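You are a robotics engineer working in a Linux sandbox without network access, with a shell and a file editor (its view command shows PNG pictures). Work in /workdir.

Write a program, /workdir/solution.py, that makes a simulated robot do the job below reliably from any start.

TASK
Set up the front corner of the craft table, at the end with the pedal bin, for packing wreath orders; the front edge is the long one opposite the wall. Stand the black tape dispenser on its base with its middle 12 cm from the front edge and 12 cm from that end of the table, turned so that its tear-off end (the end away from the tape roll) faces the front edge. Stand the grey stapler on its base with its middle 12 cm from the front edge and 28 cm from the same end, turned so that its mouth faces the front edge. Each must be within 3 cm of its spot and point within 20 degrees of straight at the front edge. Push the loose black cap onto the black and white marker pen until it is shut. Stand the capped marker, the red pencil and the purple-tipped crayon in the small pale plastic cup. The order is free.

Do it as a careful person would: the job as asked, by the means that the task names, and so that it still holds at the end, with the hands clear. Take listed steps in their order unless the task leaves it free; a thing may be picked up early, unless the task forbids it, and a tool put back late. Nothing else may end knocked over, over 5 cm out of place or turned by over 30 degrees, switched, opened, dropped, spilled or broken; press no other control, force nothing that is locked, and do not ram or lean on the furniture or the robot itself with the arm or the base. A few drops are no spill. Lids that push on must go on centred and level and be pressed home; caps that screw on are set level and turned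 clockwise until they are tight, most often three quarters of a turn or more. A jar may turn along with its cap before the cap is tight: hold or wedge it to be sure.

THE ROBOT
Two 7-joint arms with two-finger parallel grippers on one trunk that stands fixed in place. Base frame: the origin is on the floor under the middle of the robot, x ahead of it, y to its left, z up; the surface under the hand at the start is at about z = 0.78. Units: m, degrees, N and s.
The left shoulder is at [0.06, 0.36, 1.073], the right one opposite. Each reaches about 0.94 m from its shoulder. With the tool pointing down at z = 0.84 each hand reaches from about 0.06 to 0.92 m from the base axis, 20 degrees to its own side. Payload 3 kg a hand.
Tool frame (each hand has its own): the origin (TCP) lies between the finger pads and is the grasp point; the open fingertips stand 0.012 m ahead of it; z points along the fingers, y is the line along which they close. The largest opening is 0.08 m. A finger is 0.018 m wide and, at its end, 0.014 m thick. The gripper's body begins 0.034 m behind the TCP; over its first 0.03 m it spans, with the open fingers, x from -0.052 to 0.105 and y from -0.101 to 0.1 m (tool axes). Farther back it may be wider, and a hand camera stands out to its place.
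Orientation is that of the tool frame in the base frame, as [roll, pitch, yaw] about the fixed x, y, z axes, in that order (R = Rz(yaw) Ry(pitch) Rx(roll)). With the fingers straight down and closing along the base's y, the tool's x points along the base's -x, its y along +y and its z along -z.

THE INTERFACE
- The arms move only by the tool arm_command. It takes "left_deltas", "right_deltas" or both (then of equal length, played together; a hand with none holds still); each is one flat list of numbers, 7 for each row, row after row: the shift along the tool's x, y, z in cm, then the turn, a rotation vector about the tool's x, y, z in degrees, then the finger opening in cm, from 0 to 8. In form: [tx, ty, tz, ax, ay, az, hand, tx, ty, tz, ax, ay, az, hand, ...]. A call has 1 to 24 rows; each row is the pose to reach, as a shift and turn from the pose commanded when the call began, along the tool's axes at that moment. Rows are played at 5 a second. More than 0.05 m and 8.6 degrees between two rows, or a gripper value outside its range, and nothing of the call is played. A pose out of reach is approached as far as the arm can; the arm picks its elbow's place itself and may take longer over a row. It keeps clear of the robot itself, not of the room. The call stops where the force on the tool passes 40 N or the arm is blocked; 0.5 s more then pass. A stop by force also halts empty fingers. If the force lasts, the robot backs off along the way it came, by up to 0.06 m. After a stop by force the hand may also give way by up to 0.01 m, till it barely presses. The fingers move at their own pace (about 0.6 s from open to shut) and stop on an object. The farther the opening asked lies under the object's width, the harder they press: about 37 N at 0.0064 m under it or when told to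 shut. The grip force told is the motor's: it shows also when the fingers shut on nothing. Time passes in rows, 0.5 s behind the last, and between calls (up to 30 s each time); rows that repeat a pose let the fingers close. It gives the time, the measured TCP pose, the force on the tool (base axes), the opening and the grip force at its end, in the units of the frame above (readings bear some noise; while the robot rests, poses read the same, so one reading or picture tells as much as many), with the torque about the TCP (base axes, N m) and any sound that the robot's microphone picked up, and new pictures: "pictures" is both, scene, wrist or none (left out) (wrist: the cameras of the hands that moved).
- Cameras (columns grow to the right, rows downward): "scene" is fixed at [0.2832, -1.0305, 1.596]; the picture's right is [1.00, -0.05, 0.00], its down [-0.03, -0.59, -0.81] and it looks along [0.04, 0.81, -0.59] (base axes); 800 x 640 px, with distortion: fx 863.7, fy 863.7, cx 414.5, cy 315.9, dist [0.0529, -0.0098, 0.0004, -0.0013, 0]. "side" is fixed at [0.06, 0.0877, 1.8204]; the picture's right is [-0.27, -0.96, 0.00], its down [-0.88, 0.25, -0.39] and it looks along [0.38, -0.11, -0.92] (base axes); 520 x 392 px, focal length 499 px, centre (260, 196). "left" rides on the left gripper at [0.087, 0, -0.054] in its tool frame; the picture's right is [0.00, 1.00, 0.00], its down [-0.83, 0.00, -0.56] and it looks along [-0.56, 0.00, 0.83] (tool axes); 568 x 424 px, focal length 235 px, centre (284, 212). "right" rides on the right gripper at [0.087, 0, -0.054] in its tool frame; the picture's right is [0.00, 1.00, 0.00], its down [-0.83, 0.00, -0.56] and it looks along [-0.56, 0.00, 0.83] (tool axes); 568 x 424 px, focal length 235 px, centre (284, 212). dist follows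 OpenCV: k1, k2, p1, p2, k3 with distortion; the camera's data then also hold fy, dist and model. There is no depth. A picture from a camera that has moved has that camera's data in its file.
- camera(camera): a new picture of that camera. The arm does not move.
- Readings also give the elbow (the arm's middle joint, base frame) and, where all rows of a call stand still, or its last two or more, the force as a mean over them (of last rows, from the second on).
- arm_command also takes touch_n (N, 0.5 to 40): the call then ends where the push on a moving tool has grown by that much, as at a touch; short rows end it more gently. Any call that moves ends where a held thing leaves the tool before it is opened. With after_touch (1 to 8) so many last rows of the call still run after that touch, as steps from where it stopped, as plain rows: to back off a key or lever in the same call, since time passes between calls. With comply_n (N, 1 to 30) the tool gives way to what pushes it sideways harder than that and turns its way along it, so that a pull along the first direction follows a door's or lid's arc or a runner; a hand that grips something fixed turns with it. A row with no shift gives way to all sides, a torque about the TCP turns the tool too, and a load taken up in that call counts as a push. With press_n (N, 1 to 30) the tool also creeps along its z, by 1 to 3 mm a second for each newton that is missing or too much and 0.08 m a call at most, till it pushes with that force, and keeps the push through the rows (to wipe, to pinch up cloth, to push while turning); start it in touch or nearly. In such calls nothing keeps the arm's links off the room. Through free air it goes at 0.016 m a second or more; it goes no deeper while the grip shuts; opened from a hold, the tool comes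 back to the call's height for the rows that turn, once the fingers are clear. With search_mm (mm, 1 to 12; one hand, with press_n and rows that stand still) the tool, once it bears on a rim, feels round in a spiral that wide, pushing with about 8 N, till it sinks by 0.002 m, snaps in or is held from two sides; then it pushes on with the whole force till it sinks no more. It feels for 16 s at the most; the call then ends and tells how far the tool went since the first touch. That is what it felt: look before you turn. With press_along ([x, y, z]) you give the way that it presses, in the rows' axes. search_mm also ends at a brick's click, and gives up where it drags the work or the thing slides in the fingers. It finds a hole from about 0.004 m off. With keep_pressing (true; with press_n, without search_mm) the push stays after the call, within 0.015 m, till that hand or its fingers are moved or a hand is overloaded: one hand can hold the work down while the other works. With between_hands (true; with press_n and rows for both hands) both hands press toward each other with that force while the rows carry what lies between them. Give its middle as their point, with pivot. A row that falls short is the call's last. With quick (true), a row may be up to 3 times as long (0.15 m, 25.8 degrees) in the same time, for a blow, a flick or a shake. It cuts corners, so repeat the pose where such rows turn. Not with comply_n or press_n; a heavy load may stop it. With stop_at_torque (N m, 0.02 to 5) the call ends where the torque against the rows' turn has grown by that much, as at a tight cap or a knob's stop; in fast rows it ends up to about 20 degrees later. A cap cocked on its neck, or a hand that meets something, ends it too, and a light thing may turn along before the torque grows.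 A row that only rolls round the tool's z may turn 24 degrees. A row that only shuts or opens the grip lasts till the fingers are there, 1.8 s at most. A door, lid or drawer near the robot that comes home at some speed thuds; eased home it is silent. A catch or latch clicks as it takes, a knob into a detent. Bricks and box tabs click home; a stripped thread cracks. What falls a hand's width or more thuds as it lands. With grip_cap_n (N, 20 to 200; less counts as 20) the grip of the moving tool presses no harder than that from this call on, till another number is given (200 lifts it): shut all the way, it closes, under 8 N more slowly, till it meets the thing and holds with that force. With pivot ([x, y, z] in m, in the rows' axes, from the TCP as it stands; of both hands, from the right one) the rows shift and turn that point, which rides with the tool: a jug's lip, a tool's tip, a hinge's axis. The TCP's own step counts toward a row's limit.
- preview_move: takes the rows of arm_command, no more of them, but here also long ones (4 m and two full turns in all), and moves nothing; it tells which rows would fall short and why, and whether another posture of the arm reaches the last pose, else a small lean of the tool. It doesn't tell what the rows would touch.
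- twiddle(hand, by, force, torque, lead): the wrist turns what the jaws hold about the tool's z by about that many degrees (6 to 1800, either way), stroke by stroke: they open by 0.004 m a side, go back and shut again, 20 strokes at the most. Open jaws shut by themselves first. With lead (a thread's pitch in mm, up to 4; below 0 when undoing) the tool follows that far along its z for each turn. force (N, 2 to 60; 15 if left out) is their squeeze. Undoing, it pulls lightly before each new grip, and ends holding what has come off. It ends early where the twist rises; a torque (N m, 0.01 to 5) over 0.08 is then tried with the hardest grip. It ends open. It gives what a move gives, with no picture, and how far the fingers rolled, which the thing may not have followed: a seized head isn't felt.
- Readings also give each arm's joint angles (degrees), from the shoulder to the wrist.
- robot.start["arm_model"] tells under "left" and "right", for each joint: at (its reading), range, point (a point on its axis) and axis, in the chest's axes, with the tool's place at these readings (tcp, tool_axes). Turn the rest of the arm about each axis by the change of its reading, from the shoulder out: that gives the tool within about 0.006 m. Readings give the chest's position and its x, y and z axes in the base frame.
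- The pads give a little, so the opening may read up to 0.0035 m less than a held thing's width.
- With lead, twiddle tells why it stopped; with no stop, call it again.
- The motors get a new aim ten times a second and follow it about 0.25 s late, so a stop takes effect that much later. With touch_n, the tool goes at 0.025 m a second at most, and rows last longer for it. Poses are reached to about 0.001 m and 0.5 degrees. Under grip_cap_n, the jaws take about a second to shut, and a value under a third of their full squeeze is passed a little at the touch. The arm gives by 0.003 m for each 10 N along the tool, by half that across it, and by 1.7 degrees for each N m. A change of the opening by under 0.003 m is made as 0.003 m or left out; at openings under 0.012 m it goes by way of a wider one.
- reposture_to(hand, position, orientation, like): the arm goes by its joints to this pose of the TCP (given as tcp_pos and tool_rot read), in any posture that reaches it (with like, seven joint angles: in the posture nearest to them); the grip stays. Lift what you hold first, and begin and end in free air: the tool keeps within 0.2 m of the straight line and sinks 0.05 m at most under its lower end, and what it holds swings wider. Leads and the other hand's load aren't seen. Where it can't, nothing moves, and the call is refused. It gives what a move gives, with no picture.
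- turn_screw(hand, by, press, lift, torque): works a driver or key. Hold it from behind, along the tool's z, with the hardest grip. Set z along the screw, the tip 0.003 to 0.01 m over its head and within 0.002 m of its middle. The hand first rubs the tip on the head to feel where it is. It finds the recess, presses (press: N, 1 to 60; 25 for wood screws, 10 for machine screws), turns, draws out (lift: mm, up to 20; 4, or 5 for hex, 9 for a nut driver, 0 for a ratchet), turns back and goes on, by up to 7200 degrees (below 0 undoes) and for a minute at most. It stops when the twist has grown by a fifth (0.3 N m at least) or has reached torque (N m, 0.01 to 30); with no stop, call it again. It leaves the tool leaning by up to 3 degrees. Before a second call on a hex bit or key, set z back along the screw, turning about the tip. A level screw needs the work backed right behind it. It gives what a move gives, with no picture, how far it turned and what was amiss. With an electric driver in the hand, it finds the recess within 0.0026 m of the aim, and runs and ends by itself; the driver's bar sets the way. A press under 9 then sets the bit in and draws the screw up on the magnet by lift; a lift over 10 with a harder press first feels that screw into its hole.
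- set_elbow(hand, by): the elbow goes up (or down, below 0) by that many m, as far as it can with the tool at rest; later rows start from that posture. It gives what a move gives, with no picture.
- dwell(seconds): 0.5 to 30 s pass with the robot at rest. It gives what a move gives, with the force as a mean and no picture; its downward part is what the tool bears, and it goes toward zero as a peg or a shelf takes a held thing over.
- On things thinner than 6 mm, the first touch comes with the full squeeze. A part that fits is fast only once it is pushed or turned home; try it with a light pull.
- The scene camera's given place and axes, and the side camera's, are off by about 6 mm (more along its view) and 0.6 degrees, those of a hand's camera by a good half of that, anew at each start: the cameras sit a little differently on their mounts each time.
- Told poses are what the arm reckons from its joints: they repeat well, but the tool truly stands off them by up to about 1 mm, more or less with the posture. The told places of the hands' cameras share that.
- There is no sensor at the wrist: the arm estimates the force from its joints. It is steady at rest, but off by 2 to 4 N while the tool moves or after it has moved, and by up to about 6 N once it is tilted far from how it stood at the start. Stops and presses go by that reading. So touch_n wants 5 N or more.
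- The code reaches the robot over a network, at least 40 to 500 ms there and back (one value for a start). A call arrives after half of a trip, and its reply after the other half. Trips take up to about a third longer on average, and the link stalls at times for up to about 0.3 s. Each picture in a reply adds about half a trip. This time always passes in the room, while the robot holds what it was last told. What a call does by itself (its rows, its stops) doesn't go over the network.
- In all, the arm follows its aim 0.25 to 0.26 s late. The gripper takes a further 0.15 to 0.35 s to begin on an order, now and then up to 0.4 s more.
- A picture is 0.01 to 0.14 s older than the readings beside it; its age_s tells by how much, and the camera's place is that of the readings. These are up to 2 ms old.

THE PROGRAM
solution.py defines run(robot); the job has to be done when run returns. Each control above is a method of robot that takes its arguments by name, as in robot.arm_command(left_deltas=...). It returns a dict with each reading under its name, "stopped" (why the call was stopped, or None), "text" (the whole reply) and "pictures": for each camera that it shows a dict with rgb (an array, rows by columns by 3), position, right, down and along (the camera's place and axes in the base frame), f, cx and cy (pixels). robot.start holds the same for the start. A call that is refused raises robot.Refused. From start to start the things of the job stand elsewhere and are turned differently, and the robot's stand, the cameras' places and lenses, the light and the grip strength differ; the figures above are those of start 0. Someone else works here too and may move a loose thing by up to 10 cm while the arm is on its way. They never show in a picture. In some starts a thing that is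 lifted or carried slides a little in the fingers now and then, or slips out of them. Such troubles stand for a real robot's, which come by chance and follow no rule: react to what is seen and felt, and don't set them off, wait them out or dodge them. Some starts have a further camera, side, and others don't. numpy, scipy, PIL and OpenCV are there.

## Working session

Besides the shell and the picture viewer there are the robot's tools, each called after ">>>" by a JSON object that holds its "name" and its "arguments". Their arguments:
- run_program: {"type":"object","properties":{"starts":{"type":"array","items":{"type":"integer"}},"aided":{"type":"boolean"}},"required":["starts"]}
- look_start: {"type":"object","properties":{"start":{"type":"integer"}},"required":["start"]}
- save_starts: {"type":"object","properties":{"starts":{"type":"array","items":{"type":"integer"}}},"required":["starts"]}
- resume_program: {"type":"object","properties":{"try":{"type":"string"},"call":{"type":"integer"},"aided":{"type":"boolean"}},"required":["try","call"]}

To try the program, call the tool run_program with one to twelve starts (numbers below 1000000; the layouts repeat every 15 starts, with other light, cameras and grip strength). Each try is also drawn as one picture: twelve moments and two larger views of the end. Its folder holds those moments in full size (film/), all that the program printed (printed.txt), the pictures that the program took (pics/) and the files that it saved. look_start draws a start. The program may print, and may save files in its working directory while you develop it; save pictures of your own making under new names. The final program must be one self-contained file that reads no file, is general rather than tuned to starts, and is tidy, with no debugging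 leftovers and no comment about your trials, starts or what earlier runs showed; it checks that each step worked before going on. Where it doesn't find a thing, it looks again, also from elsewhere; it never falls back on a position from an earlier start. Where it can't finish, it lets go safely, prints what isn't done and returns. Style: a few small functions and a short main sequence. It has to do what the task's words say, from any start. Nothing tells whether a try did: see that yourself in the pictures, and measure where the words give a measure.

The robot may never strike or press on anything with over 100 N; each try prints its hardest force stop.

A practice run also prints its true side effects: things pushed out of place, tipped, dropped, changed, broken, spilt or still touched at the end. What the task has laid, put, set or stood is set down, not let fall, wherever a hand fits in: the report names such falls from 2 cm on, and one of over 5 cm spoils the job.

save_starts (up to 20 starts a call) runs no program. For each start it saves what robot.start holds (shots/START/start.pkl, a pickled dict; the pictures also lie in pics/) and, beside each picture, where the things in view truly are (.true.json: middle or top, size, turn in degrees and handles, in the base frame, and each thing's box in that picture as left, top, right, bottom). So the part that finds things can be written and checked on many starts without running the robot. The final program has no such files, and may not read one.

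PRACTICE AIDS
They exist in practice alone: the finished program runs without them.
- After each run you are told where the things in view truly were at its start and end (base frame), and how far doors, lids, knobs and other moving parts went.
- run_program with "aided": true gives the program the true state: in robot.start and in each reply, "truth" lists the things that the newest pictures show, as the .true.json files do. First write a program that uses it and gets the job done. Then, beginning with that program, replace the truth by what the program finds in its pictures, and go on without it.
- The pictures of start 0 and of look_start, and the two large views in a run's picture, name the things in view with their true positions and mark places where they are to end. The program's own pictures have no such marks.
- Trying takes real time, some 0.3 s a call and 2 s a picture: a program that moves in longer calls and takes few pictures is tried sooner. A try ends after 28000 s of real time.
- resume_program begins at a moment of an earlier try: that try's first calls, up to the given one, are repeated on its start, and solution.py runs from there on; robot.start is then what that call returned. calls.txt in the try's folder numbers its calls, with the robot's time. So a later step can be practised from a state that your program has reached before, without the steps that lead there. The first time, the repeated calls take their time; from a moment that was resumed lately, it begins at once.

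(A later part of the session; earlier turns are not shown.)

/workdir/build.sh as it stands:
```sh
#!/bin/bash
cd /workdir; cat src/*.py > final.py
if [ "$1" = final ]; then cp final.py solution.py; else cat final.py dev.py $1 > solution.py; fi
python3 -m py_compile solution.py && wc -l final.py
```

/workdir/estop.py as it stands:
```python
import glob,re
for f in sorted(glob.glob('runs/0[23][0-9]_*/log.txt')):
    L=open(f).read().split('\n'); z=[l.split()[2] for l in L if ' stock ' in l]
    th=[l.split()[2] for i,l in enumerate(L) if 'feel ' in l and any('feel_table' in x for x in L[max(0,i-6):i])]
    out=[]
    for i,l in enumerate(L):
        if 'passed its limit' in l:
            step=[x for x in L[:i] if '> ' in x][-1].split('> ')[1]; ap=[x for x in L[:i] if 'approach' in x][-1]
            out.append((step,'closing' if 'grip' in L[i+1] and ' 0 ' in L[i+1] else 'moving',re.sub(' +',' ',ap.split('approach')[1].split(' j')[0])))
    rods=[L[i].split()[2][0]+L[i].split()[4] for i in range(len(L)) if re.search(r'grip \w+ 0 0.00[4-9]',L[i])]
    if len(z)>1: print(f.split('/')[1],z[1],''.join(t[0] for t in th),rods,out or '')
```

>>> {"name": "run_program", "arguments": {"starts": [72,75,76,77,78,79,80,81,82,83], "aided": true}}

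```text
start 72: the program ran to its end; ended at 467 s after 242 calls; force stops 0; side effects: none; picture: runs/040_start72/film.png
truly, at the start (base frame, m): marker pen middle [0.691, -0.11, 0.789], turned 0.0 degrees; glue stick cup middle [0.741, 0.017, 0.81], turned 101.0 degrees; pencil middle [0.468, 0.077, 0.784], turned 92.0 degrees; crayon middle [0.637, 0.186, 0.784], turned -40.0 degrees; tape dispenser middle [0.63, 0.0, 0.816], turned -120.0 degrees; craft table right corner top [0.58, -0.21, 0.78], turned -90.0 degrees; stapler middle [0.467, 0.327, 0.796], turned -90.0 degrees; stapler arm middle [0.467, 0.326, 0.821], turned to -0.0 degrees (shut 0.0, open 9.0); marker pen cap middle [0.69, -0.31, 0.802], turned -90.0 degrees
truly, at the end (base frame, m): marker pen middle [0.738, 0.002, 0.84], turned -179.0 degrees; glue stick cup middle [0.742, 0.016, 0.81], turned 100.0 degrees; pencil middle [0.756, 0.043, 0.86], turned 84.0 degrees; crayon middle [0.729, 0.025, 0.825], turned -100.0 degrees; tape dispenser middle [0.567, -0.309, 0.816], turned 0.0 degrees; craft table right corner top [0.58, -0.21, 0.78], turned -90.0 degrees; stapler middle [0.567, -0.149, 0.796], turned 0.0 degrees
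truly, parts that move: stapler arm turns from 0 (shut) to 9 (open) degrees: -0 at the start, -0 to -0 on the way, -0 at the end
Done: the capped marker is in its place.
Done: the dispenser is in its place.
Done: the stapler is in its place.
Done: the crayon is in its place.
Done: the pencil is in its place.
cpu 95 calls 241 MB 425

start 75: the program ran to its end; ended at 613 s after 289 calls; force stops 1, the hardest at 40 N; side effects: none; picture: runs/040_start75/film.png
truly, at the start (base frame, m): marker pen middle [0.491, -0.06, 0.789], turned 0.0 degrees; glue stick cup middle [0.578, 0.0, 0.81], turned 92.0 degrees; pencil middle [0.3, 0.03, 0.784], turned -90.0 degrees; crayon middle [0.438, 0.185, 0.784], turned -142.0 degrees; tape dispenser middle [0.43, 0.05, 0.816], turned -120.0 degrees; craft table right corner top [0.38, -0.16, 0.78], turned -90.0 degrees; stapler middle [0.342, 0.365, 0.796], turned -90.0 degrees; marker pen cap middle [0.49, -0.26, 0.802], turned -90.0 degrees; stapler arm middle [0.342, 0.364, 0.821], turned to -0.0 degrees (shut 0.0, open 9.0); sponge middle [0.68, -0.29, 0.796]; small bowl middle [0.66, -0.13, 0.801], turned -90.0 degrees; bead jar lid middle [0.765, -0.205, 0.859], turned -90.0 degrees; bead jar middle [0.765, -0.205, 0.821], turned -90.0 degrees; brush water jar middle [0.82, -0.31, 0.822], turned -90.0 degrees; plywood plaque middle [0.8, 0.03, 0.783], turned -86.0 degrees
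truly, at the end (base frame, m): marker pen middle [0.577, -0.015, 0.84], turned 178.0 degrees; glue stick cup middle [0.579, -0.001, 0.81], turned 92.0 degrees; pencil middle [0.562, -0.026, 0.859], turned 80.0 degrees; crayon middle [0.594, 0.007, 0.83], turned -24.0 degrees; tape dispenser middle [0.373, -0.258, 0.816], turned 0.0 degrees; craft table right corner top [0.38, -0.16, 0.78], turned -90.0 degrees; stapler middle [0.369, -0.098, 0.796], turned -1.0 degrees
truly, parts that move: stapler arm turns from 0 (shut) to 9 (open) degrees: -0 at the start, -0 to 0.1 on the way, -0 at the end
Setback: the pencil slipped out of the fingers
Done: the capped marker is in its place.
Done: the dispenser is in its place.
Done: the stapler is in its place.
Done: the crayon is in its place.
Done: the pencil is in its place.
cpu 127 calls 288 MB 454

start 76: the program ran to its end; ended at 508 s after 248 calls; force stops 0; side effects: none; picture: runs/040_start76/film.png
truly, at the start (base frame, m): marker pen middle [0.491, 0.04, 0.789], turned 0.0 degrees; glue stick cup middle [0.638, 0.129, 0.81], turned 17.0 degrees; pencil middle [0.27, 0.147, 0.784], turned -77.0 degrees; crayon middle [0.493, 0.408, 0.784], turned 68.0 degrees; tape dispenser middle [0.43, 0.15, 0.816], turned -120.0 degrees; craft table right corner top [0.38, -0.06, 0.78], turned -90.0 degrees; stapler middle [0.369, 0.475, 0.796], turned -90.0 degrees; bead jar lid middle [0.765, -0.105, 0.859], turned -90.0 degrees; marker pen cap middle [0.49, -0.16, 0.802], turned -90.0 degrees; small bowl middle [0.66, -0.03, 0.801], turned -90.0 degrees; sponge middle [0.68, -0.19, 0.796]; bead jar middle [0.765, -0.105, 0.821], turned -90.0 degrees; brush water jar middle [0.82, -0.21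, 0.822], turned -90.0 degrees; stapler arm middle [0.369, 0.474, 0.821], turned to -0.0 degrees (shut 0.0, open 9.0); paint dish middle [0.835, -0.01, 0.793], turned -90.0 degrees; welcome sign middle [0.763, 0.622, 0.801], turned -84.0 degrees
truly, at the end (base frame, m): marker pen middle [0.643, 0.113, 0.84], turned -165.0 degrees; glue stick cup middle [0.64, 0.127, 0.81], turned 18.0 degrees; pencil middle [0.63, 0.156, 0.859], turned -93.0 degrees; crayon middle [0.655, 0.122, 0.825], turned 97.0 degrees; tape dispenser middle [0.368, -0.156, 0.816], turned 0.0 degrees; craft table right corner top [0.38, -0.06, 0.78], turned -90.0 degrees; stapler middle [0.37, 0.005, 0.796], turned 0.0 degrees
truly, parts that move: stapler arm turns from 0 (shut) to 9 (open) degrees: -0 at the start, -0 to 0.2 on the way, -0 at the end
Done: the capped marker is in its place.
Done: the dispenser is in its place.
Done: the stapler is in its place.
Done: the crayon is in its place.
Done: the pencil is in its place.
cpu 122 calls 248 MB 435

start 77: the program ran to its end; ended at 535 s after 235 calls; force stops 0; side effects: none; picture: runs/040_start77/film.png
truly, at the start (base frame, m): marker pen middle [0.541, -0.06, 0.789], turned 0.0 degrees; glue stick cup middle [0.635, 0.009, 0.81], turned -163.0 degrees; pencil middle [0.35, 0.03, 0.784], turned -90.0 degrees; crayon middle [0.386, 0.391, 0.784], turned -78.0 degrees; tape dispenser middle [0.499, 0.117, 0.816], turned -120.0 degrees; craft table right corner top [0.43, -0.16, 0.78], turned -90.0 degrees; stapler middle [0.347, 0.24, 0.796], turned -90.0 degrees; marker pen cap middle [0.54, -0.26, 0.802], turned -90.0 degrees; sponge middle [0.73, -0.29, 0.796]; stapler arm middle [0.347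, 0.239, 0.821], turned to -0.0 degrees (shut 0.0, open 9.0); small bowl middle [0.71, -0.13, 0.801], turned -90.0 degrees; bead jar lid middle [0.815, -0.205, 0.859], turned -90.0 degrees; bead jar middle [0.815, -0.205, 0.821], turned -90.0 degrees; brush water jar middle [0.87, -0.31, 0.822], turned -90.0 degrees
truly, at the end (base frame, m): marker pen middle [0.632, -0.006, 0.841], turned -171.0 degrees; glue stick cup middle [0.634, 0.008, 0.81], turned -163.0 degrees; pencil middle [0.644, -0.021, 0.858], turned 87.0 degrees; crayon middle [0.618, 0.005, 0.83], turned -105.0 degrees; tape dispenser middle [0.423, -0.258, 0.816], turned 0.0 degrees; craft table right corner top [0.43, -0.16, 0.78], turned -90.0 degrees; stapler middle [0.422, -0.098, 0.796], turned 0.0 degrees
truly, parts that move: stapler arm turns from 0 (shut) to 9 (open) degrees: -0 at the start, -0 to 0.5 on the way, -0 at the end
Done: the capped marker is in its place.
Done: the dispenser is in its place.
Done: the stapler is in its place.
Done: the crayon is in its place.
Done: the pencil is in its place.
cpu 121 calls 235 MB 455

start 78: the program ran to its end; ended at 517 s after 231 calls; force stops 0; side effects: none; picture: runs/040_start78/film.png
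truly, at the start (base frame, m): marker pen middle [0.541, -0.01, 0.789], turned 0.0 degrees; glue stick cup middle [0.672, 0.069, 0.81], turned -140.0 degrees; pencil middle [0.349, 0.113, 0.784], turned -110.0 degrees; crayon middle [0.431, 0.39, 0.784], turned 11.0 degrees; tape dispenser middle [0.48, 0.1, 0.816], turned -120.0 degrees; craft table right corner top [0.43, -0.11, 0.78], turned -90.0 degrees; stapler middle [0.521, 0.448, 0.796], turned -90.0 degrees; marker pen cap middle [0.54, -0.21, 0.802], turned -90.0 degrees; stapler arm middle [0.521, 0.447, 0.821], turned to -0.0 degrees (shut 0.0, open 9.0); small bowl middle [0.71, -0.08, 0.801], turned -90.0 degrees; bead jar lid middle [0.815, -0.155, 0.859], turned -90.0 degrees; sponge middle [0.73, -0.24, 0.796]; bead jar middle [0.815, -0.155, 0.821], turned -90.0 degrees
truly, at the end (base frame, m): marker pen middle [0.677, 0.052, 0.841], turned -176.0 degrees; glue stick cup middle [0.675, 0.067, 0.81], turned -141.0 degrees; pencil middle [0.662, 0.094, 0.858], turned -86.0 degrees; crayon middle [0.669, 0.082, 0.827], turned 55.0 degrees; tape dispenser middle [0.422, -0.208, 0.816], turned 0.0 degrees; craft table right corner top [0.43, -0.11, 0.78], turned -90.0 degrees; stapler middle [0.421, -0.047, 0.796], turned 0.0 degrees
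truly, parts that move: stapler arm turns from 0 (shut) to 9 (open) degrees: -0 at the start, -0 to -0 on the way, -0 at the end
Done: the capped marker is in its place.
Done: the dispenser is in its place.
Done: the stapler is in its place.
Done: the crayon is in its place.
Done: the pencil is in its place.
cpu 110 calls 231 MB 430

start 79: the program ran to its end; ended at 543 s after 262 calls; force stops 0; side effects: none; picture: runs/040_start79/film.png
truly, at the start (base frame, m): marker pen middle [0.441, 0.04, 0.789], turned 0.0 degrees; glue stick cup middle [0.55, 0.216, 0.81], turned -112.0 degrees; pencil middle [0.265, 0.185, 0.784], turned 85.0 degrees; crayon middle [0.404, 0.482, 0.784], turned -20.0 degrees; tape dispenser middle [0.38, 0.15, 0.816], turned -120.0 degrees; craft table right corner top [0.33, -0.06, 0.78], turned -90.0 degrees; stapler middle [0.395, 0.347, 0.796], turned -90.0 degrees; stapler arm middle [0.395, 0.346, 0.821], turned to -0.0 degrees (shut 0.0, open 9.0); marker pen cap middle [0.44, -0.16, 0.802], turned -90.0 degrees; small bowl middle [0.61, -0.03, 0.801], turned -90.0 degrees; bead jar lid middle [0.715, -0.105, 0.859], turned -90.0 degrees; sponge middle [0.63, -0.19, 0.796]; bead jar middle [0.715, -0.105, 0.821], turned -90.0 degrees
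truly, at the end (base frame, m): marker pen middle [0.552, 0.203, 0.84], turned -175.0 degrees; glue stick cup middle [0.553, 0.217, 0.81], turned -114.0 degrees; pencil middle [0.564, 0.189, 0.86], turned 88.0 degrees; crayon middle [0.54, 0.21, 0.825], turned 87.0 degrees; tape dispenser middle [0.315, -0.158, 0.816], turned 0.0 degrees; craft table right corner top [0.33, -0.06, 0.78], turned -90.0 degrees; stapler middle [0.317, 0.003, 0.796], turned 0.0 degrees
truly, parts that move: stapler arm turns from 0 (shut) to 9 (open) degrees: -0 at the start, -0 to 0.1 on the way, -0 at the end
Done: the capped marker is in its place.
Done: the dispenser is in its place.
Done: the stapler is in its place.
Done: the crayon is in its place.
Done: the pencil is in its place.
cpu 117 calls 262 MB 457

start 80: the program ran to its end; ended at 560 s after 240 calls; force stops 0; side effects: none; picture: runs/040_start80/film.png
truly, at the start (base frame, m): marker pen middle [0.441, 0.04, 0.789], turned 0.0 degrees; glue stick cup middle [0.453, -0.076, 0.81], turned 33.0 degrees; pencil middle [0.22, 0.184, 0.784], turned -75.0 degrees; crayon middle [0.433, 0.403, 0.784], turned 153.0 degrees; tape dispenser middle [0.38, 0.15, 0.816], turned -120.0 degrees; craft table right corner top [0.33, -0.06, 0.78], turned -90.0 degrees; stapler middle [0.357, 0.319, 0.796], turned -90.0 degrees; marker pen cap middle [0.44, -0.16, 0.802], turned -90.0 degrees; stapler arm middle [0.357, 0.318, 0.821], turned to -0.0 degrees (shut 0.0, open 9.0); small bowl middle [0.61, -0.03, 0.801], turned -90.0 degrees; bead jar lid middle [0.715, -0.105, 0.859], turned -90.0 degrees; sponge middle [0.63, -0.19, 0.796]; welcome sign middle [0.713, 0.622, 0.801], turned -84.0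 degrees; bead jar middle [0.715, -0.105, 0.821], turned -90.0 degrees
truly, at the end (base frame, m): marker pen middle [0.452, -0.091, 0.84], turned -177.0 degrees; glue stick cup middle [0.453, -0.076, 0.81], turned 33.0 degrees; pencil middle [0.447, -0.047, 0.862], turned 128.0 degrees; crayon middle [0.465, -0.084, 0.83], turned -65.0 degrees; tape dispenser middle [0.321, -0.158, 0.816], turned 0.0 degrees; craft table right corner top [0.33, -0.06, 0.78], turned -90.0 degrees; stapler middle [0.317, 0.001, 0.796], turned 0.0 degrees
truly, parts that move: stapler arm turns from 0 (shut) to 9 (open) degrees: -0 at the start, -0 to -0 on the way, -0 at the end
Done: the capped marker is in its place.
Done: the dispenser is in its place.
Done: the stapler is in its place.
Done: the crayon is in its place.
Done: the pencil is in its place.
cpu 104 calls 238 MB 457

start 81: the program ran to its end; ended at 578 s after 286 calls; force stops 0; side effects: none; picture: runs/040_start81/film.png
truly, at the start (base frame, m): marker pen middle [0.491, -0.11, 0.789], turned 0.0 degrees; glue stick cup middle [0.551, -0.204, 0.81], turned 113.0 degrees; pencil middle [0.304, 0.159, 0.784], turned -94.0 degrees; crayon middle [0.405, 0.322, 0.784], turned 92.0 degrees; tape dispenser middle [0.43, 0.0, 0.816], turned -120.0 degrees; craft table right corner top [0.38, -0.21, 0.78], turned -90.0 degrees; stapler middle [0.302, 0.341, 0.796], turned -90.0 degrees; marker pen cap middle [0.49, -0.31, 0.802], turned -90.0 degrees; sponge middle [0.68, -0.34, 0.796]; bead jar lid middle [0.765, -0.255, 0.859], turned -90.0 degrees; small bowl middle [0.66, -0.18, 0.801], turned -90.0 degrees; bead jar middle [0.765, -0.255, 0.821], turned -90.0 degrees; stapler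 arm middle [0.302, 0.34, 0.821], turned to -0.0 degrees (shut 0.0, open 9.0); plywood plaque middle [0.8, -0.02, 0.783], turned -86.0 degrees; brush water jar middle [0.82, -0.36, 0.822], turned -90.0 degrees
truly, at the end (base frame, m): marker pen middle [0.55, -0.22, 0.84], turned -174.0 degrees; glue stick cup middle [0.55, -0.205, 0.81], turned 113.0 degrees; pencil middle [0.55, -0.175, 0.861], turned 117.0 degrees; crayon middle [0.538, -0.197, 0.825], turned -95.0 degrees; tape dispenser middle [0.369, -0.306, 0.816], turned 0.0 degrees; craft table right corner top [0.38, -0.21, 0.78], turned -90.0 degrees; stapler middle [0.37, -0.145, 0.796], turned 0.0 degrees; marker pen cap middle [0.549, -0.245, 0.886], turned -28.0 degrees
truly, parts that move: stapler arm turns from 0 (shut) to 9 (open) degrees: -0 at the start, -0 to -0 on the way, -0 at the end
Setback: the fingers missed the stapler
Done: the capped marker is in its place.
Done: the dispenser is in its place.
Done: the stapler is in its place.
Done: the crayon is in its place.
Done: the pencil is in its place.
cpu 136 calls 283 MB 451

start 82: the program ran to its end; ended at 601 s after 294 calls; force stops 1, the hardest at 40 N; side effects: none; picture: runs/040_start82/film.png
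truly, at the start (base frame, m): marker pen middle [0.541, -0.01, 0.789], turned 0.0 degrees; glue stick cup middle [0.714, 0.135, 0.81], turned -107.0 degrees; pencil middle [0.384, 0.138, 0.784], turned 97.0 degrees; crayon middle [0.402, 0.281, 0.784], turned -20.0 degrees; tape dispenser middle [0.519, 0.145, 0.816], turned -120.0 degrees; craft table right corner top [0.43, -0.11, 0.78], turned -90.0 degrees; stapler middle [0.371, 0.441, 0.796], turned -90.0 degrees; stapler arm middle [0.371, 0.44, 0.821], turned to -0.0 degrees (shut 0.0, open 9.0); marker pen cap middle [0.54, -0.21, 0.802], turned -90.0 degrees; small bowl middle [0.71, -0.08, 0.801], turned -90.0 degrees; bead jar lid middle [0.815, -0.155, 0.859], turned -90.0 degrees; sponge middle [0.73, -0.24, 0.796]; bead jar middle [0.815, -0.155, 0.821], turned -90.0 degrees
truly, at the end (base frame, m): marker pen middle [0.709, 0.12, 0.84], turned 160.0 degrees; glue stick cup middle [0.714, 0.134, 0.81], turned -107.0 degrees; pencil middle [0.718, 0.104, 0.861], turned -108.0 degrees; crayon middle [0.697, 0.126, 0.829], turned 84.0 degrees; tape dispenser middle [0.419, -0.21, 0.816], turned 0.0 degrees; craft table right corner top [0.43, -0.11, 0.78], turned -90.0 degrees; stapler middle [0.42, -0.05, 0.796], turned 0.0 degrees
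truly, parts that move: stapler arm turns from 0 (shut) to 9 (open) degrees: -0 at the start, -0 to -0 on the way, -0 at the end
Setback: the fingers missed the stapler
Done: the capped marker is in its place.
Done: the dispenser is in its place.
Done: the stapler is in its place.
Done: the crayon is in its place.
Done: the pencil is in its place.
cpu 129 calls 294 MB 456

start 83: the program ran to its end; ended at 472 s after 232 calls; force stops 0; side effects: none; picture: runs/040_start83/film.png
truly, at the start (base frame, m): marker pen middle [0.491, 0.04, 0.789], turned 0.0 degrees; glue stick cup middle [0.555, 0.159, 0.81], turned -15.0 degrees; pencil middle [0.262, 0.139, 0.784], turned 88.0 degrees; crayon middle [0.408, 0.375, 0.784], turned 132.0 degrees; tape dispenser middle [0.43, 0.15, 0.816], turned -120.0 degrees; craft table right corner top [0.38, -0.06, 0.78], turned -90.0 degrees; stapler middle [0.5, 0.491, 0.796], turned -90.0 degrees; bead jar lid middle [0.765, -0.105, 0.859], turned -90.0 degrees; stapler arm middle [0.5, 0.489, 0.821], turned to -0.0 degrees (shut 0.0, open 9.0); small bowl middle [0.66, -0.03, 0.801], turned -90.0 degrees; bead jar middle [0.765, -0.105, 0.821], turned -90.0 degrees; sponge middle [0.68, -0.19, 0.796]; marker pen cap middle [0.49, -0.16, 0.802], turned -90.0 degrees; brush water jar middle [0.82, -0.21, 0.822], turned -90.0 degrees; paint dish middle [0.835, -0.01, 0.793], turned -90.0 degrees
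truly, at the end (base frame, m): marker pen middle [0.558, 0.144, 0.84], turned -163.0 degrees; glue stick cup middle [0.556, 0.158, 0.81], turned -15.0 degrees; pencil middle [0.532, 0.16, 0.87], turned -13.0 degrees; crayon middle [0.572, 0.162, 0.83], turned -76.0 degrees; tape dispenser middle [0.372, -0.159, 0.816], turned 0.0 degrees; craft table right corner top [0.38, -0.06, 0.78], turned -90.0 degrees; stapler middle [0.373, 0.002, 0.796], turned 0.0 degrees
truly, parts that move: stapler arm turns from 0 (shut) to 9 (open) degrees: -0 at the start, -0 to 0.1 on the way, -0 at the end
Done: the capped marker is in its place.
Done: the dispenser is in its place.
Done: the stapler is in its place.
Done: the crayon is in its place.
Done: the pencil is in its place.
cpu 112 calls 232 MB 434
```

```bash
cd /workdir; python3 estop.py | grep 040_ | cut -c1-200; for s in 75 82; do echo == $s; grep -B7 -A10 "passed its limit" runs/040_start$s/log.txt | cut -c1-170; done; echo == 81;  grep -B10 -A14 "SETBACK" runs/040_start81/log.txt | cut -c1-170
```

```text
== 75
[11]      camera [ 0.5 -2.4  0.9]
[22]      camera [ 2.2  0.4 -4. ]
[22]    stock 0.78 [ 0.252 -0.378  0.78 ] {'dispenser': [0.432, 0.051], 'stapler': [0.339, 0.365], 'cup': [0.578, -0.002], 'marker': [0.493, -0.058], 'pencil': [0.3, 0.02
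[22]    > feel_table
[26]      approach left [  0.432   0.422   0.83  180.     15.   ] j [-19   7  10 150  -6  38  -4]
[29]      feel left left mm 44.5 F [ 0.9 -1.2  0.3]
[32]      approach left [  0.432   0.322   0.83  180.     15.   ] j [-11   7  16 151  -1  38   6]
[34]      STOP stopped in row 4 (left hand): the force on the tool passed its limit at 40 N (the readings are from after the stop); the commanded pose is now the measured
[35]      feel left left mm 44.5 F [-0.2  0.  -0.3]
[36]    stock 0.7801 [ 0.252 -0.378  0.78 ] {'dispenser': [0.431, 0.049], 'stapler': [0.339, 0.365], 'cup': [0.579, -0.002], 'marker': [0.492, -0.063], 'pencil': [0.3, 0.
[36]  > stand_in_cup capped marker
[36]    > shut_marker
[36]      > fetch marker
[38]        approach left [ 0.492 -0.073  0.875 89.642 10.   ] j [ 18  34  32 106 -29  56 -25]
[39]          truth crayon [0.404, 0.261, 0.784] -143.0 74 pic 7
[39]        find marker True 0.84 err mm [0.1, -0.2, 0.1] az 90 tilt 90 true 0.0 90
[42]        feel left left mm 0.6 F [0.4 0.  0.4]
[43]        grip left 0 0.017
== 82
[16]        truth cap [0.54, -0.21, 0.802] -90.0 0 pic 4
[22]      camera [ 5.3 -1.3 -5. ]
[22]    stock 0.78 [ 0.297 -0.33   0.78 ] {'dispenser': [0.518, 0.147], 'stapler': [0.369, 0.448], 'cup': [0.712, 0.136], 'marker': [0.539, -0.01], 'pencil': [0.381, 0.14
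[22]    > feel_table
[26]      approach left [  0.477   0.47    0.83  180.     15.   ] j [-21  14   6 140  -8  41  -7]
[29]      feel left left mm 44.1 F [-0.2 -0.7  1.7]
[32]      approach left [  0.477   0.37    0.83  180.     15.   ] j [-13  12  12 143  -4  40   2]
[34]      STOP stopped in row 4 (left hand): the force on the tool passed its limit at 40 N (the readings are from after the stop); the commanded pose is now the measured
[35]      feel left left mm 44.1 F [-0.2 -0.5  0.5]
[36]    stock 0.7797 [ 0.297 -0.33   0.78 ] {'dispenser': [0.518, 0.147], 'stapler': [0.368, 0.448], 'cup': [0.712, 0.137], 'marker': [0.538, -0.008], 'pencil': [0.381, 0
[36]  > stand_in_cup capped marker
[36]    > shut_marker
[36]      > fetch marker
[38]        approach left [ 0.538 -0.018  0.874 90.    10.   ] j [ 14  32  29 107 -28  54 -31]
[39]        find marker True 0.83 err mm [0.9, 0.3, -0.3] az 90 tilt 90 true 0.0 90
[42]        feel left left mm 0.9 F [-0.2 -0.1  0.5]
[43]        grip left 0 0.0168
[46]      approach left [  0.547   0.133   0.904 270.     54.8  ] j [ -7  16  20 132  74  50  42]
== 81
[114]      find dispenser True 0.79 err mm [-0.8, 0.2, -36.0] az -179 tilt 90 true 0.0 0
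[114]  > stand_on_spot stapler
[114]    > look_from_side stapler
[119]      find stapler True 0.61 err mm [0.6, -0.4, -16.0] az 90 tilt 90 true -90.0 0
[119]    > fetch stapler
[122]      REFUSED reposture_to it found no way there; nothing moved {'position': [0.3, 0.34, 1.08], 'orientation': [180.0, -0.0, -90.36]}
[125]      approach right [  0.303   0.336   0.906 269.642   0.   ] j [ 47  49  33  77 -28  62  -5]
[126]      find stapler True 0.71 err mm [-0.1, -0.9, -16.0] az 90 tilt 90 true -90.0 0
[130]      feel right left mm 9.1 F [1.3 0.4 1.6]
[131]      grip right 0.061 0.061
[132]      SETBACK the fingers missed the stapler
[132]  > let_go
[134]  > survey
[134]    > overview
[137]        truth stapler [0.318, 0.403, 0.796] -89.0 0 pic 23
[154]    stock 0.78 [ 0.249 -0.426  0.78 ] {'stapler': [0.314, 0.405], 'cup': [0.552, -0.203], 'pencil': [0.303, 0.159], 'crayon': [0.404, 0.323], 'capped marker': [0.554
[154]    > look_into_cup
[157]      find cup True 0.77 err mm [0.5, 2.3, -0.0] az 0 tilt 0 true 113.0 0
[162]      find cup True 0.75 err mm [-1.2, 0.8, -0.0] az 0 tilt 0 true 113.0 0
[162]      in cup capped marker True [0.71, 0.41] err mm [1.9, 0.3, -2.9] az -87 tilt 26 true -173.0 29
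[162]    stock 0.78 [ 0.249 -0.426  0.78 ] {'stapler': [0.314, 0.405], 'cup': [0.552, -0.203], 'pencil': [0.303, 0.159], 'crayon': [0.404, 0.324], 'capped marker': [0.554
[162]  > stand_on_spot stapler
[162]    > look_from_side stapler
[169]      find stapler True 0.65 err mm [0.5, -0.1, -16.0] az 90 tilt 90 true -89.0 0
[169]    > fetch stapler
```

```bash
cd /workdir; ./build.sh final; cp -r src src_ctx8a; grep -c "" solution.py; grep -n -i -E "truth|pickle|open\(|debug|start [0-9]|trial" solution.py
```

```text
1442 final.py
1442
```

>>> {"name": "run_program", "arguments": {"starts": [100,101,102,103,104,105,106,107,108,109,110,111]}}

```text
start 100: the program ran to its end; ended at 625 s after 276 calls; force stops 1, the hardest at 40 N; side effects: none; picture: runs/041_start100/film.png
truly, at the start (base frame, m): marker pen middle [0.541, -0.16, 0.789], turned 0.0 degrees; glue stick cup middle [0.614, -0.125, 0.81], turned 6.0 degrees; pencil middle [0.35, -0.07, 0.784], turned -90.0 degrees; crayon middle [0.498, 0.365, 0.784], turned -7.0 degrees; tape dispenser middle [0.48, -0.05, 0.816], turned -120.0 degrees; craft table right corner top [0.43, -0.26, 0.78], turned -90.0 degrees; stapler middle [0.332, 0.241, 0.796], turned -90.0 degrees; marker pen cap middle [0.54, -0.36, 0.802], turned -90.0 degrees; sponge middle [0.73, -0.39, 0.796]; bead jar lid middle [0.815, -0.305, 0.859], turned -90.0 degrees; small bowl middle [0.71, -0.23, 0.801], turned -90.0 degrees; bead jar middle [0.815, -0.305, 0.821], turned -90.0 degrees; brush water jar middle [0.87, -0.41, 0.822], turned -90.0 degrees; plywood plaque middle [0.85, -0.07, 0.783], turned -86.0 degrees
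truly, at the end (base frame, m): marker pen middle [0.612, -0.141, 0.84], turned -167.0 degrees; glue stick cup middle [0.613, -0.127, 0.81], turned 6.0 degrees; pencil middle [0.593, -0.106, 0.86], turned -72.0 degrees; crayon middle [0.627, -0.124, 0.824], turned -110.0 degrees; tape dispenser middle [0.422, -0.357, 0.816], turned 0.0 degrees; craft table right corner top [0.43, -0.26, 0.78], turned -90.0 degrees; stapler middle [0.418, -0.197, 0.796], turned 0.0 degrees
truly, parts that move: stapler arm turns from 0 (shut) to 9 (open) degrees: -0 at the start, -0 to -0 on the way, -0 at the end
Setback: the crayon slipped out of the fingers
Done: the capped marker is in its place.
Done: the dispenser is in its place.
Done: the stapler is in its place.
Done: the crayon is in its place.
Done: the pencil is in its place.

start 101: the program ran to its end; ended at 611 s after 303 calls; force stops 0; side effects: none; picture: runs/041_start101/film.png
truly, at the start (base frame, m): marker pen middle [0.541, -0.16, 0.789], turned 0.0 degrees; glue stick cup middle [0.681, -0.112, 0.81], turned 1.0 degrees; pencil middle [0.366, -0.025, 0.784], turned -100.0 degrees; crayon middle [0.527, 0.296, 0.784], turned -35.0 degrees; tape dispenser middle [0.52, 0.0, 0.816], turned -120.0 degrees; craft table right corner top [0.43, -0.26, 0.78], turned -90.0 degrees; stapler middle [0.4, 0.309, 0.796], turned -90.0 degrees; marker pen cap middle [0.54, -0.36, 0.802], turned -90.0 degrees; bead jar lid middle [0.815, -0.305, 0.859], turned -90.0 degrees; small bowl middle [0.71, -0.23, 0.801], turned -90.0 degrees; sponge middle [0.73, -0.39, 0.796]; bead jar middle [0.815, -0.305, 0.821], turned -90.0 degrees; brush water jar middle [0.87, -0.41, 0.822], turned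 -90.0 degrees; stapler arm middle [0.4, 0.308, 0.821], turned to -0.0 degrees (shut 0.0, open 9.0); paint dish middle [0.885, -0.21, 0.793], turned -90.0 degrees; welcome sign middle [0.813, 0.422, 0.801], turned -84.0 degrees
truly, at the end (base frame, m): marker pen middle [0.676, -0.124, 0.841], turned -170.0 degrees; glue stick cup middle [0.683, -0.111, 0.81], turned 4.0 degrees; pencil middle [0.7, -0.111, 0.87], turned -165.0 degrees; crayon middle [0.689, -0.095, 0.827], turned -68.0 degrees; tape dispenser middle [0.422, -0.359, 0.816], turned 0.0 degrees; craft table right corner top [0.43, -0.26, 0.78], turned -90.0 degrees; stapler middle [0.42, -0.2, 0.796], turned 0.0 degrees
truly, parts that move: stapler arm turns from 0 (shut) to 9 (open) degrees: -0 at the start, -0 to 4.3 on the way, -0 at the end
Setback: the dispenser slipped out of the fingers
Setback: the pencil slipped out of the fingers
Done: the capped marker is in its place.
Done: the dispenser is in its place.
Done: the stapler is in its place.
Done: the crayon is in its place.
Done: the pencil is in its place.

start 102: the program ran to its end; ended at 554 s after 256 calls; force stops 0; side effects: none; picture: runs/041_start102/film.png
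truly, at the start (base frame, m): marker pen middle [0.691, -0.11, 0.789], turned 0.0 degrees; glue stick cup middle [0.741, 0.017, 0.81], turned 101.0 degrees; pencil middle [0.468, 0.077, 0.784], turned 92.0 degrees; crayon middle [0.637, 0.186, 0.784], turned -40.0 degrees; tape dispenser middle [0.63, 0.0, 0.816], turned -120.0 degrees; craft table right corner top [0.58, -0.21, 0.78], turned -90.0 degrees; stapler middle [0.467, 0.327, 0.796], turned -90.0 degrees; marker pen cap middle [0.69, -0.31, 0.802], turned -90.0 degrees; stapler arm middle [0.467, 0.325, 0.821], turned to -0.0 degrees (shut 0.0, open 9.0); small bowl middle [0.86, -0.18, 0.801], turned -90.0 degrees; sponge middle [0.88, -0.34, 0.796]; bead jar lid middle [0.965, -0.255, 0.859], turned -90.0 degrees
truly, at the end (base frame, m): marker pen middle [0.734, 0.001, 0.841], turned 177.0 degrees; glue stick cup middle [0.742, 0.014, 0.81], turned 98.0 degrees; pencil middle [0.755, -0.012, 0.865], turned -97.0 degrees; crayon middle [0.748, 0.005, 0.823], turned 77.0 degrees; tape dispenser middle [0.571, -0.308, 0.816], turned 0.0 degrees; craft table right corner top [0.58, -0.21, 0.78], turned -90.0 degrees; stapler middle [0.571, -0.15, 0.796], turned 0.0 degrees
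truly, parts that move: stapler arm turns from 0 (shut) to 9 (open) degrees: -0 at the start, -0 to 0.1 on the way, -0 at the end
Done: the capped marker is in its place.
Done: the dispenser is in its place.
Done: the stapler is in its place.
Done: the crayon is in its place.
Done: the pencil is in its place.

start 103: the program ran to its end; ended at 547 s after 279 calls; force stops 0; side effects: none; picture: runs/041_start103/film.png
truly, at the start (base frame, m): marker pen middle [0.541, 0.04, 0.789], turned 0.0 degrees; glue stick cup middle [0.598, 0.121, 0.81], turned -67.0 degrees; pencil middle [0.352, 0.206, 0.784], turned -106.0 degrees; crayon middle [0.547, 0.307, 0.784], turned 13.0 degrees; tape dispenser middle [0.48, 0.15, 0.816], turned -120.0 degrees; craft table right corner top [0.43, -0.06, 0.78], turned -90.0 degrees; stapler middle [0.562, 0.5, 0.796], turned -90.0 degrees; stapler arm middle [0.562, 0.498, 0.821], turned to -0.0 degrees (shut 0.0, open 9.0); marker pen cap middle [0.54, -0.16, 0.802], turned -90.0 degrees; small bowl middle [0.71, -0.03, 0.801], turned -90.0 degrees; bead jar lid middle [0.815, -0.105, 0.859], turned -90.0 degrees; sponge middle [0.73, -0.19, 0.796]; bead jar middle [0.815, -0.105, 0.821], turned -90.0 degrees
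truly, at the end (base frame, m): marker pen middle [0.6, 0.104, 0.84], turned -168.0 degrees; glue stick cup middle [0.6, 0.119, 0.81], turned -67.0 degrees; pencil middle [0.595, 0.114, 0.869], turned -16.0 degrees; crayon middle [0.611, 0.129, 0.825], turned -77.0 degrees; tape dispenser middle [0.422, -0.162, 0.816], turned 0.0 degrees; craft table right corner top [0.43, -0.06, 0.78], turned -90.0 degrees; stapler middle [0.422, -0.001, 0.796], turned 0.0 degrees
truly, parts that move: stapler arm turns from 0 (shut) to 9 (open) degrees: -0 at the start, -0 to 0.7 on the way, -0 at the end
Setback: the stapler slipped out of the fingers
Done: the capped marker is in its place.
Done: the dispenser is in its place.
Done: the stapler is in its place.
Done: the crayon is in its place.
Done: the pencil is in its place.

start 104: the program ran to its end; ended at 656 s after 289 calls; force stops 1, the hardest at 40 N; side effects: none; picture: runs/041_start104/film.png
truly, at the start (base frame, m): marker pen middle [0.491, 0.04, 0.789], turned 0.0 degrees; glue stick cup middle [0.565, 0.098, 0.81], turned 170.0 degrees; pencil middle [0.263, 0.138, 0.784], turned -94.0 degrees; crayon middle [0.362, 0.53, 0.784], turned 136.0 degrees; tape dispenser middle [0.451, 0.221, 0.816], turned -120.0 degrees; craft table right corner top [0.38, -0.06, 0.78], turned -90.0 degrees; stapler middle [0.266, 0.341, 0.796], turned -90.0 degrees; bead jar lid middle [0.765, -0.105, 0.859], turned -90.0 degrees; sponge middle [0.68, -0.19, 0.796]; bead jar middle [0.765, -0.105, 0.821], turned -90.0 degrees; small bowl middle [0.66, -0.03, 0.801], turned -90.0 degrees; marker pen cap middle [0.49, -0.16, 0.802], turned -90.0 degrees; brush water jar middle [0.82, -0.21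, 0.822], turned -90.0 degrees; paint dish middle [0.835, -0.01, 0.793], turned -90.0 degrees; stapler arm middle [0.266, 0.34, 0.821], turned to -0.0 degrees (shut 0.0, open 9.0); craft brush middle [0.94, -0.149, 0.784], turned -87.0 degrees
truly, at the end (base frame, m): marker pen middle [0.563, 0.084, 0.841], turned -169.0 degrees; glue stick cup middle [0.564, 0.098, 0.81], turned 172.0 degrees; pencil middle [0.581, 0.101, 0.87], turned 114.0 degrees; crayon middle [0.567, 0.117, 0.829], turned 144.0 degrees; tape dispenser middle [0.373, -0.159, 0.816], turned -1.0 degrees; craft table right corner top [0.38, -0.06, 0.78], turned -90.0 degrees; stapler middle [0.375, 0.001, 0.796], turned 0.0 degrees
truly, parts that move: stapler arm turns from 0 (shut) to 9 (open) degrees: -0 at the start, -0 to 0.2 on the way, -0 at the end
Setback: the fingers missed the crayon
Done: the capped marker is in its place.
Done: the dispenser is in its place.
Done: the stapler is in its place.
Done: the crayon is in its place.
Done: the pencil is in its place.

start 105: the program ran to its end; ended at 503 s after 242 calls; force stops 0; side effects: none; picture: runs/041_start105/film.png
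truly, at the start (base frame, m): marker pen middle [0.491, -0.06, 0.789], turned 0.0 degrees; glue stick cup middle [0.578, 0.0, 0.81], turned 92.0 degrees; pencil middle [0.3, 0.03, 0.784], turned -90.0 degrees; crayon middle [0.438, 0.185, 0.784], turned -142.0 degrees; tape dispenser middle [0.43, 0.05, 0.816], turned -120.0 degrees; craft table right corner top [0.38, -0.16, 0.78], turned -90.0 degrees; stapler middle [0.342, 0.365, 0.796], turned -90.0 degrees; marker pen cap middle [0.49, -0.26, 0.802], turned -90.0 degrees; bead jar lid middle [0.765, -0.205, 0.859], turned -90.0 degrees; small bowl middle [0.66, -0.13, 0.801], turned -90.0 degrees; sponge middle [0.68, -0.29, 0.796]; bead jar middle [0.765, -0.205, 0.821], turned -90.0 degrees; brush water jar middle [0.82, -0.31, 0.822], turned -90.0 degrees; paint dish middle [0.835, -0.11, 0.793], turned -90.0 degrees; stapler arm middle [0.342, 0.364, 0.821], turned to -0.0 degrees (shut 0.0, open 9.0); plywood plaque middle [0.8, 0.03, 0.783], turned -86.0 degrees
truly, at the end (base frame, m): marker pen middle [0.575, -0.014, 0.84], turned 178.0 degrees; glue stick cup middle [0.578, 0.0, 0.81], turned 92.0 degrees; pencil middle [0.571, 0.029, 0.859], turned -52.0 degrees; crayon middle [0.562, -0.011, 0.83], turned 78.0 degrees; tape dispenser middle [0.369, -0.259, 0.816], turned 0.0 degrees; craft table right corner top [0.38, -0.16, 0.78], turned -90.0 degrees; stapler middle [0.368, -0.098, 0.796], turned 0.0 degrees
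truly, parts that move: stapler arm turns from 0 (shut) to 9 (open) degrees: -0 at the start, -0 to -0 on the way, -0 at the end
Done: the capped marker is in its place.
Done: the dispenser is in its place.
Done: the stapler is in its place.
Done: the crayon is in its place.
Done: the pencil is in its place.

start 106: the program ran to its end; ended at 515 s after 248 calls; force stops 0; side effects: none; picture: runs/041_start106/film.png
truly, at the start (base frame, m): marker pen middle [0.491, 0.04, 0.789], turned 0.0 degrees; glue stick cup middle [0.638, 0.129, 0.81], turned 17.0 degrees; pencil middle [0.27, 0.147, 0.784], turned -77.0 degrees; crayon middle [0.493, 0.408, 0.784], turned 68.0 degrees; tape dispenser middle [0.43, 0.15, 0.816], turned -120.0 degrees; craft table right corner top [0.38, -0.06, 0.78], turned -90.0 degrees; stapler middle [0.369, 0.475, 0.796], turned -90.0 degrees; marker pen cap middle [0.49, -0.16, 0.802], turned -90.0 degrees; small bowl middle [0.66, -0.03, 0.801], turned -90.0 degrees; bead jar lid middle [0.765, -0.105, 0.859], turned -90.0 degrees; sponge middle [0.68, -0.19, 0.796]; bead jar middle [0.765, -0.105, 0.821], turned -90.0 degrees; stapler arm middle [0.369, 0.474, 0.821], turned to -0.0 degrees (shut 0.0, open 9.0); brush water jar middle [0.82, -0.21, 0.822], turned -90.0 degrees; paint dish middle [0.835, -0.01, 0.793], turned -90.0 degrees
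truly, at the end (base frame, m): marker pen middle [0.64, 0.114, 0.84], turned -169.0 degrees; glue stick cup middle [0.638, 0.128, 0.81], turned 17.0 degrees; pencil middle [0.628, 0.1, 0.859], turned 93.0 degrees; crayon middle [0.652, 0.122, 0.825], turned 94.0 degrees; tape dispenser middle [0.368, -0.162, 0.816], turned 0.0 degrees; craft table right corner top [0.38, -0.06, 0.78], turned -90.0 degrees; stapler middle [0.37, -0.002, 0.796], turned 0.0 degrees
truly, parts that move: stapler arm turns from 0 (shut) to 9 (open) degrees: -0 at the start, -0 to 0.1 on the way, -0 at the end
Done: the capped marker is in its place.
Done: the dispenser is in its place.
Done: the stapler is in its place.
Done: the crayon is in its place.
Done: the pencil is in its place.

start 107: the program ran to its end; ended at 572 s after 242 calls; force stops 0; side effects: none; picture: runs/041_start107/film.png
truly, at the start (base frame, m): marker pen middle [0.541, -0.06, 0.789], turned 0.0 degrees; glue stick cup middle [0.635, 0.009, 0.81], turned -163.0 degrees; pencil middle [0.35, 0.03, 0.784], turned -90.0 degrees; crayon middle [0.386, 0.391, 0.784], turned -78.0 degrees; tape dispenser middle [0.499, 0.117, 0.816], turned -120.0 degrees; craft table right corner top [0.43, -0.16, 0.78], turned -90.0 degrees; stapler middle [0.347, 0.24, 0.796], turned -90.0 degrees; marker pen cap middle [0.54, -0.26, 0.802], turned -90.0 degrees; bead jar lid middle [0.815, -0.205, 0.859], turned -90.0 degrees; small bowl middle [0.71, -0.13, 0.801], turned -90.0 degrees; sponge middle [0.73, -0.29, 0.796]; bead jar middle [0.815, -0.205, 0.821], turned -90.0 degrees; stapler arm middle [0.347, 0.239, 0.821], turned to -0.0 degrees (shut 0.0, open 9.0)
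truly, at the end (base frame, m): marker pen middle [0.635, -0.006, 0.84], turned -178.0 degrees; glue stick cup middle [0.634, 0.008, 0.81], turned -162.0 degrees; pencil middle [0.648, -0.018, 0.859], turned 94.0 degrees; crayon middle [0.618, 0.004, 0.83], turned -86.0 degrees; tape dispenser middle [0.417, -0.258, 0.816], turned 0.0 degrees; craft table right corner top [0.43, -0.16, 0.78], turned -90.0 degrees; stapler middle [0.415, -0.097, 0.796], turned 0.0 degrees
truly, parts that move: stapler arm turns from 0 (shut) to 9 (open) degrees: -0 at the start, -0 to 0.1 on the way, -0 at the end
Done: the capped marker is in its place.
Done: the dispenser is in its place.
Done: the stapler is in its place.
Done: the crayon is in its place.
Done: the pencil is in its place.

start 108: the program ran to its end; ended at 554 s after 281 calls; force stops 0; side effects: none; picture: runs/041_start108/film.png
truly, at the start (base frame, m): marker pen middle [0.541, -0.01, 0.789], turned 0.0 degrees; glue stick cup middle [0.672, 0.069, 0.81], turned -140.0 degrees; pencil middle [0.349, 0.113, 0.784], turned -110.0 degrees; crayon middle [0.431, 0.39, 0.784], turned 10.0 degrees; tape dispenser middle [0.48, 0.1, 0.816], turned -120.0 degrees; craft table right corner top [0.43, -0.11, 0.78], turned -90.0 degrees; stapler middle [0.521, 0.448, 0.796], turned -90.0 degrees; marker pen cap middle [0.54, -0.21, 0.802], turned -90.0 degrees; bead jar lid middle [0.815, -0.155, 0.859], turned -90.0 degrees; small bowl middle [0.71, -0.08, 0.801], turned -90.0 degrees; sponge middle [0.73, -0.24, 0.796]; stapler arm middle [0.521, 0.446, 0.821], turned to -0.0 degrees (shut 0.0, open 9.0); bead jar middle [0.815, -0.155, 0.821], turned -90.0 degrees; brush water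 jar middle [0.87, -0.26, 0.822], turned -90.0 degrees; paint dish middle [0.885, -0.06, 0.793], turned -90.0 degrees; plywood plaque middle [0.85, 0.08, 0.783], turned -86.0 degrees
truly, at the end (base frame, m): marker pen middle [0.674, 0.054, 0.84], turned -170.0 degrees; glue stick cup middle [0.673, 0.068, 0.81], turned -140.0 degrees; pencil middle [0.663, 0.039, 0.859], turned 94.0 degrees; crayon middle [0.69, 0.067, 0.83], turned -76.0 degrees; tape dispenser middle [0.42, -0.208, 0.816], turned 1.0 degrees; craft table right corner top [0.43, -0.11, 0.78], turned -90.0 degrees; stapler middle [0.421, -0.046, 0.796], turned 0.0 degrees
truly, parts that move: stapler arm turns from 0 (shut) to 9 (open) degrees: -0 at the start, -0 to -0 on the way, -0 at the end
Setback: the crayon slipped out of the fingers
Done: the capped marker is in its place.
Done: the dispenser is in its place.
Done: the stapler is in its place.
Done: the crayon is in its place.
Done: the pencil is in its place.

start 109: the program ran to its end; ended at 714 s after 333 calls; force stops 0; side effects: none; picture: runs/041_start109/film.png
truly, at the start (base frame, m): marker pen middle [0.441, 0.04, 0.789], turned 0.0 degrees; glue stick cup middle [0.55, 0.216, 0.81], turned -112.0 degrees; pencil middle [0.265, 0.185, 0.784], turned 85.0 degrees; crayon middle [0.404, 0.482, 0.784], turned -20.0 degrees; tape dispenser middle [0.38, 0.15, 0.816], turned -120.0 degrees; craft table right corner top [0.33, -0.06, 0.78], turned -90.0 degrees; stapler middle [0.395, 0.347, 0.796], turned -90.0 degrees; marker pen cap middle [0.44, -0.16, 0.802], turned -90.0 degrees; stapler arm middle [0.395, 0.346, 0.821], turned to -0.0 degrees (shut 0.0, open 9.0); small bowl middle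 [0.61, -0.03, 0.801], turned -90.0 degrees; bead jar lid middle [0.715, -0.105, 0.859], turned -90.0 degrees; sponge middle [0.63, -0.19, 0.796]; bead jar middle [0.715, -0.105, 0.821], turned -90.0 degrees; welcome sign middle [0.713, 0.622, 0.801], turned -84.0 degrees
truly, at the end (base frame, m): marker pen middle [0.552, 0.2, 0.84], turned 179.0 degrees; glue stick cup middle [0.551, 0.214, 0.81], turned -112.0 degrees; pencil middle [0.538, 0.187, 0.86], turned 89.0 degrees; crayon middle [0.563, 0.213, 0.83], turned 17.0 degrees; tape dispenser middle [0.32, -0.162, 0.816], turned 0.0 degrees; craft table right corner top [0.33, -0.06, 0.78], turned -90.0 degrees; stapler middle [0.319, -0.002, 0.796], turned 0.0 degrees
truly, parts that move: stapler arm turns from 0 (shut) to 9 (open) degrees: -0 at the start, -0 to 0.4 on the way, -0 at the end
Setback: the cap slipped out of the fingers
Done: the capped marker is in its place.
Done: the dispenser is in its place.
Done: the stapler is in its place.
Done: the crayon is in its place.
Done: the pencil is in its place.

start 110: the program ran to its end; ended at 530 s after 242 calls; force stops 0; side effects: none; picture: runs/041_start110/film.png
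truly, at the start (base frame, m): marker pen middle [0.441, 0.04, 0.789], turned 0.0 degrees; glue stick cup middle [0.453, -0.076, 0.81], turned 33.0 degrees; pencil middle [0.22, 0.184, 0.784], turned -75.0 degrees; crayon middle [0.433, 0.403, 0.784], turned 153.0 degrees; tape dispenser middle [0.38, 0.15, 0.816], turned -120.0 degrees; craft table right corner top [0.33, -0.06, 0.78], turned -90.0 degrees; stapler middle [0.357, 0.319, 0.796], turned -90.0 degrees; bead jar lid middle [0.715, -0.105, 0.859], turned -90.0 degrees; bead jar middle [0.715, -0.105, 0.821], turned -90.0 degrees; small bowl middle [0.61, -0.03, 0.801], turned -90.0 degrees; sponge middle [0.63, -0.19, 0.796]; brush water jar middle [0.77, -0.21, 0.822], turned -90.0 degrees; stapler arm middle [0.357, 0.318, 0.821], turned to -0.0 degrees (shut 0.0, open 9.0); paint dish middle [0.785, -0.01, 0.793], turned -90.0 degrees; marker pen cap middle [0.44, -0.16, 0.802], turned -90.0 degrees; craft brush middle [0.89, -0.149, 0.784], turned -87.0 degrees
truly, at the end (base frame, m): marker pen middle [0.452, -0.091, 0.84], turned -176.0 degrees; glue stick cup middle [0.452, -0.077, 0.81], turned 33.0 degrees; pencil middle [0.438, -0.104, 0.861], turned -93.0 degrees; crayon middle [0.468, -0.084, 0.83], turned -83.0 degrees; tape dispenser middle [0.318, -0.158, 0.816], turned 0.0 degrees; craft table right corner top [0.33, -0.06, 0.78], turned -90.0 degrees; stapler middle [0.317, 0.002, 0.796], turned 0.0 degrees
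truly, parts that move: stapler arm turns from 0 (shut) to 9 (open) degrees: -0 at the start, -0 to 0.2 on the way, -0 at the end
Done: the capped marker is in its place.
Done: the dispenser is in its place.
Done: the stapler is in its place.
Done: the crayon is in its place.
Done: the pencil is in its place.

start 111: the program ran to its end; ended at 489 s after 236 calls; force stops 0; side effects: none; picture: runs/041_start111/film.png
truly, at the start (base frame, m): marker pen middle [0.491, -0.11, 0.789], turned 0.0 degrees; glue stick cup middle [0.551, -0.204, 0.81], turned 113.0 degrees; pencil middle [0.304, 0.159, 0.784], turned -94.0 degrees; crayon middle [0.405, 0.322, 0.784], turned 92.0 degrees; tape dispenser middle [0.43, 0.0, 0.816], turned -120.0 degrees; craft table right corner top [0.38, -0.21, 0.78], turned -90.0 degrees; stapler middle [0.302, 0.341, 0.796], turned -90.0 degrees; bead jar lid middle [0.765, -0.255, 0.859], turned -90.0 degrees; stapler arm middle [0.302, 0.34, 0.821], turned to -0.0 degrees (shut 0.0, open 9.0); marker pen cap middle [0.49, -0.31, 0.802], turned -90.0 degrees; sponge middle [0.68, -0.34, 0.796]; small bowl middle [0.66, -0.18, 0.801], turned -90.0 degrees; bead jar middle [0.765, -0.255, 0.821], turned -90.0 degrees; brush water jar middle [0.82, -0.36, 0.822], turned -90.0 degrees
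truly, at the end (base frame, m): marker pen middle [0.549, -0.22, 0.84], turned -167.0 degrees; glue stick cup middle [0.55, -0.206, 0.81], turned 113.0 degrees; pencil middle [0.557, -0.214, 0.87], turned -152.0 degrees; crayon middle [0.552, -0.192, 0.824], turned -40.0 degrees; tape dispenser middle [0.372, -0.307, 0.816], turned 0.0 degrees; craft table right corner top [0.38, -0.21, 0.78], turned -90.0 degrees; stapler middle [0.37, -0.145, 0.796], turned 0.0 degrees; marker pen cap middle [0.552, -0.245, 0.887], turned -24.0 degrees
truly, parts that move: stapler arm turns from 0 (shut) to 9 (open) degrees: -0 at the start, -0 to 0.3 on the way, -0 at the end
Done: the capped marker is in its place.
Done: the dispenser is in its place.
Done: the stapler is in its place.
Done: the crayon is in its place.
Done: the pencil is in its place.
```

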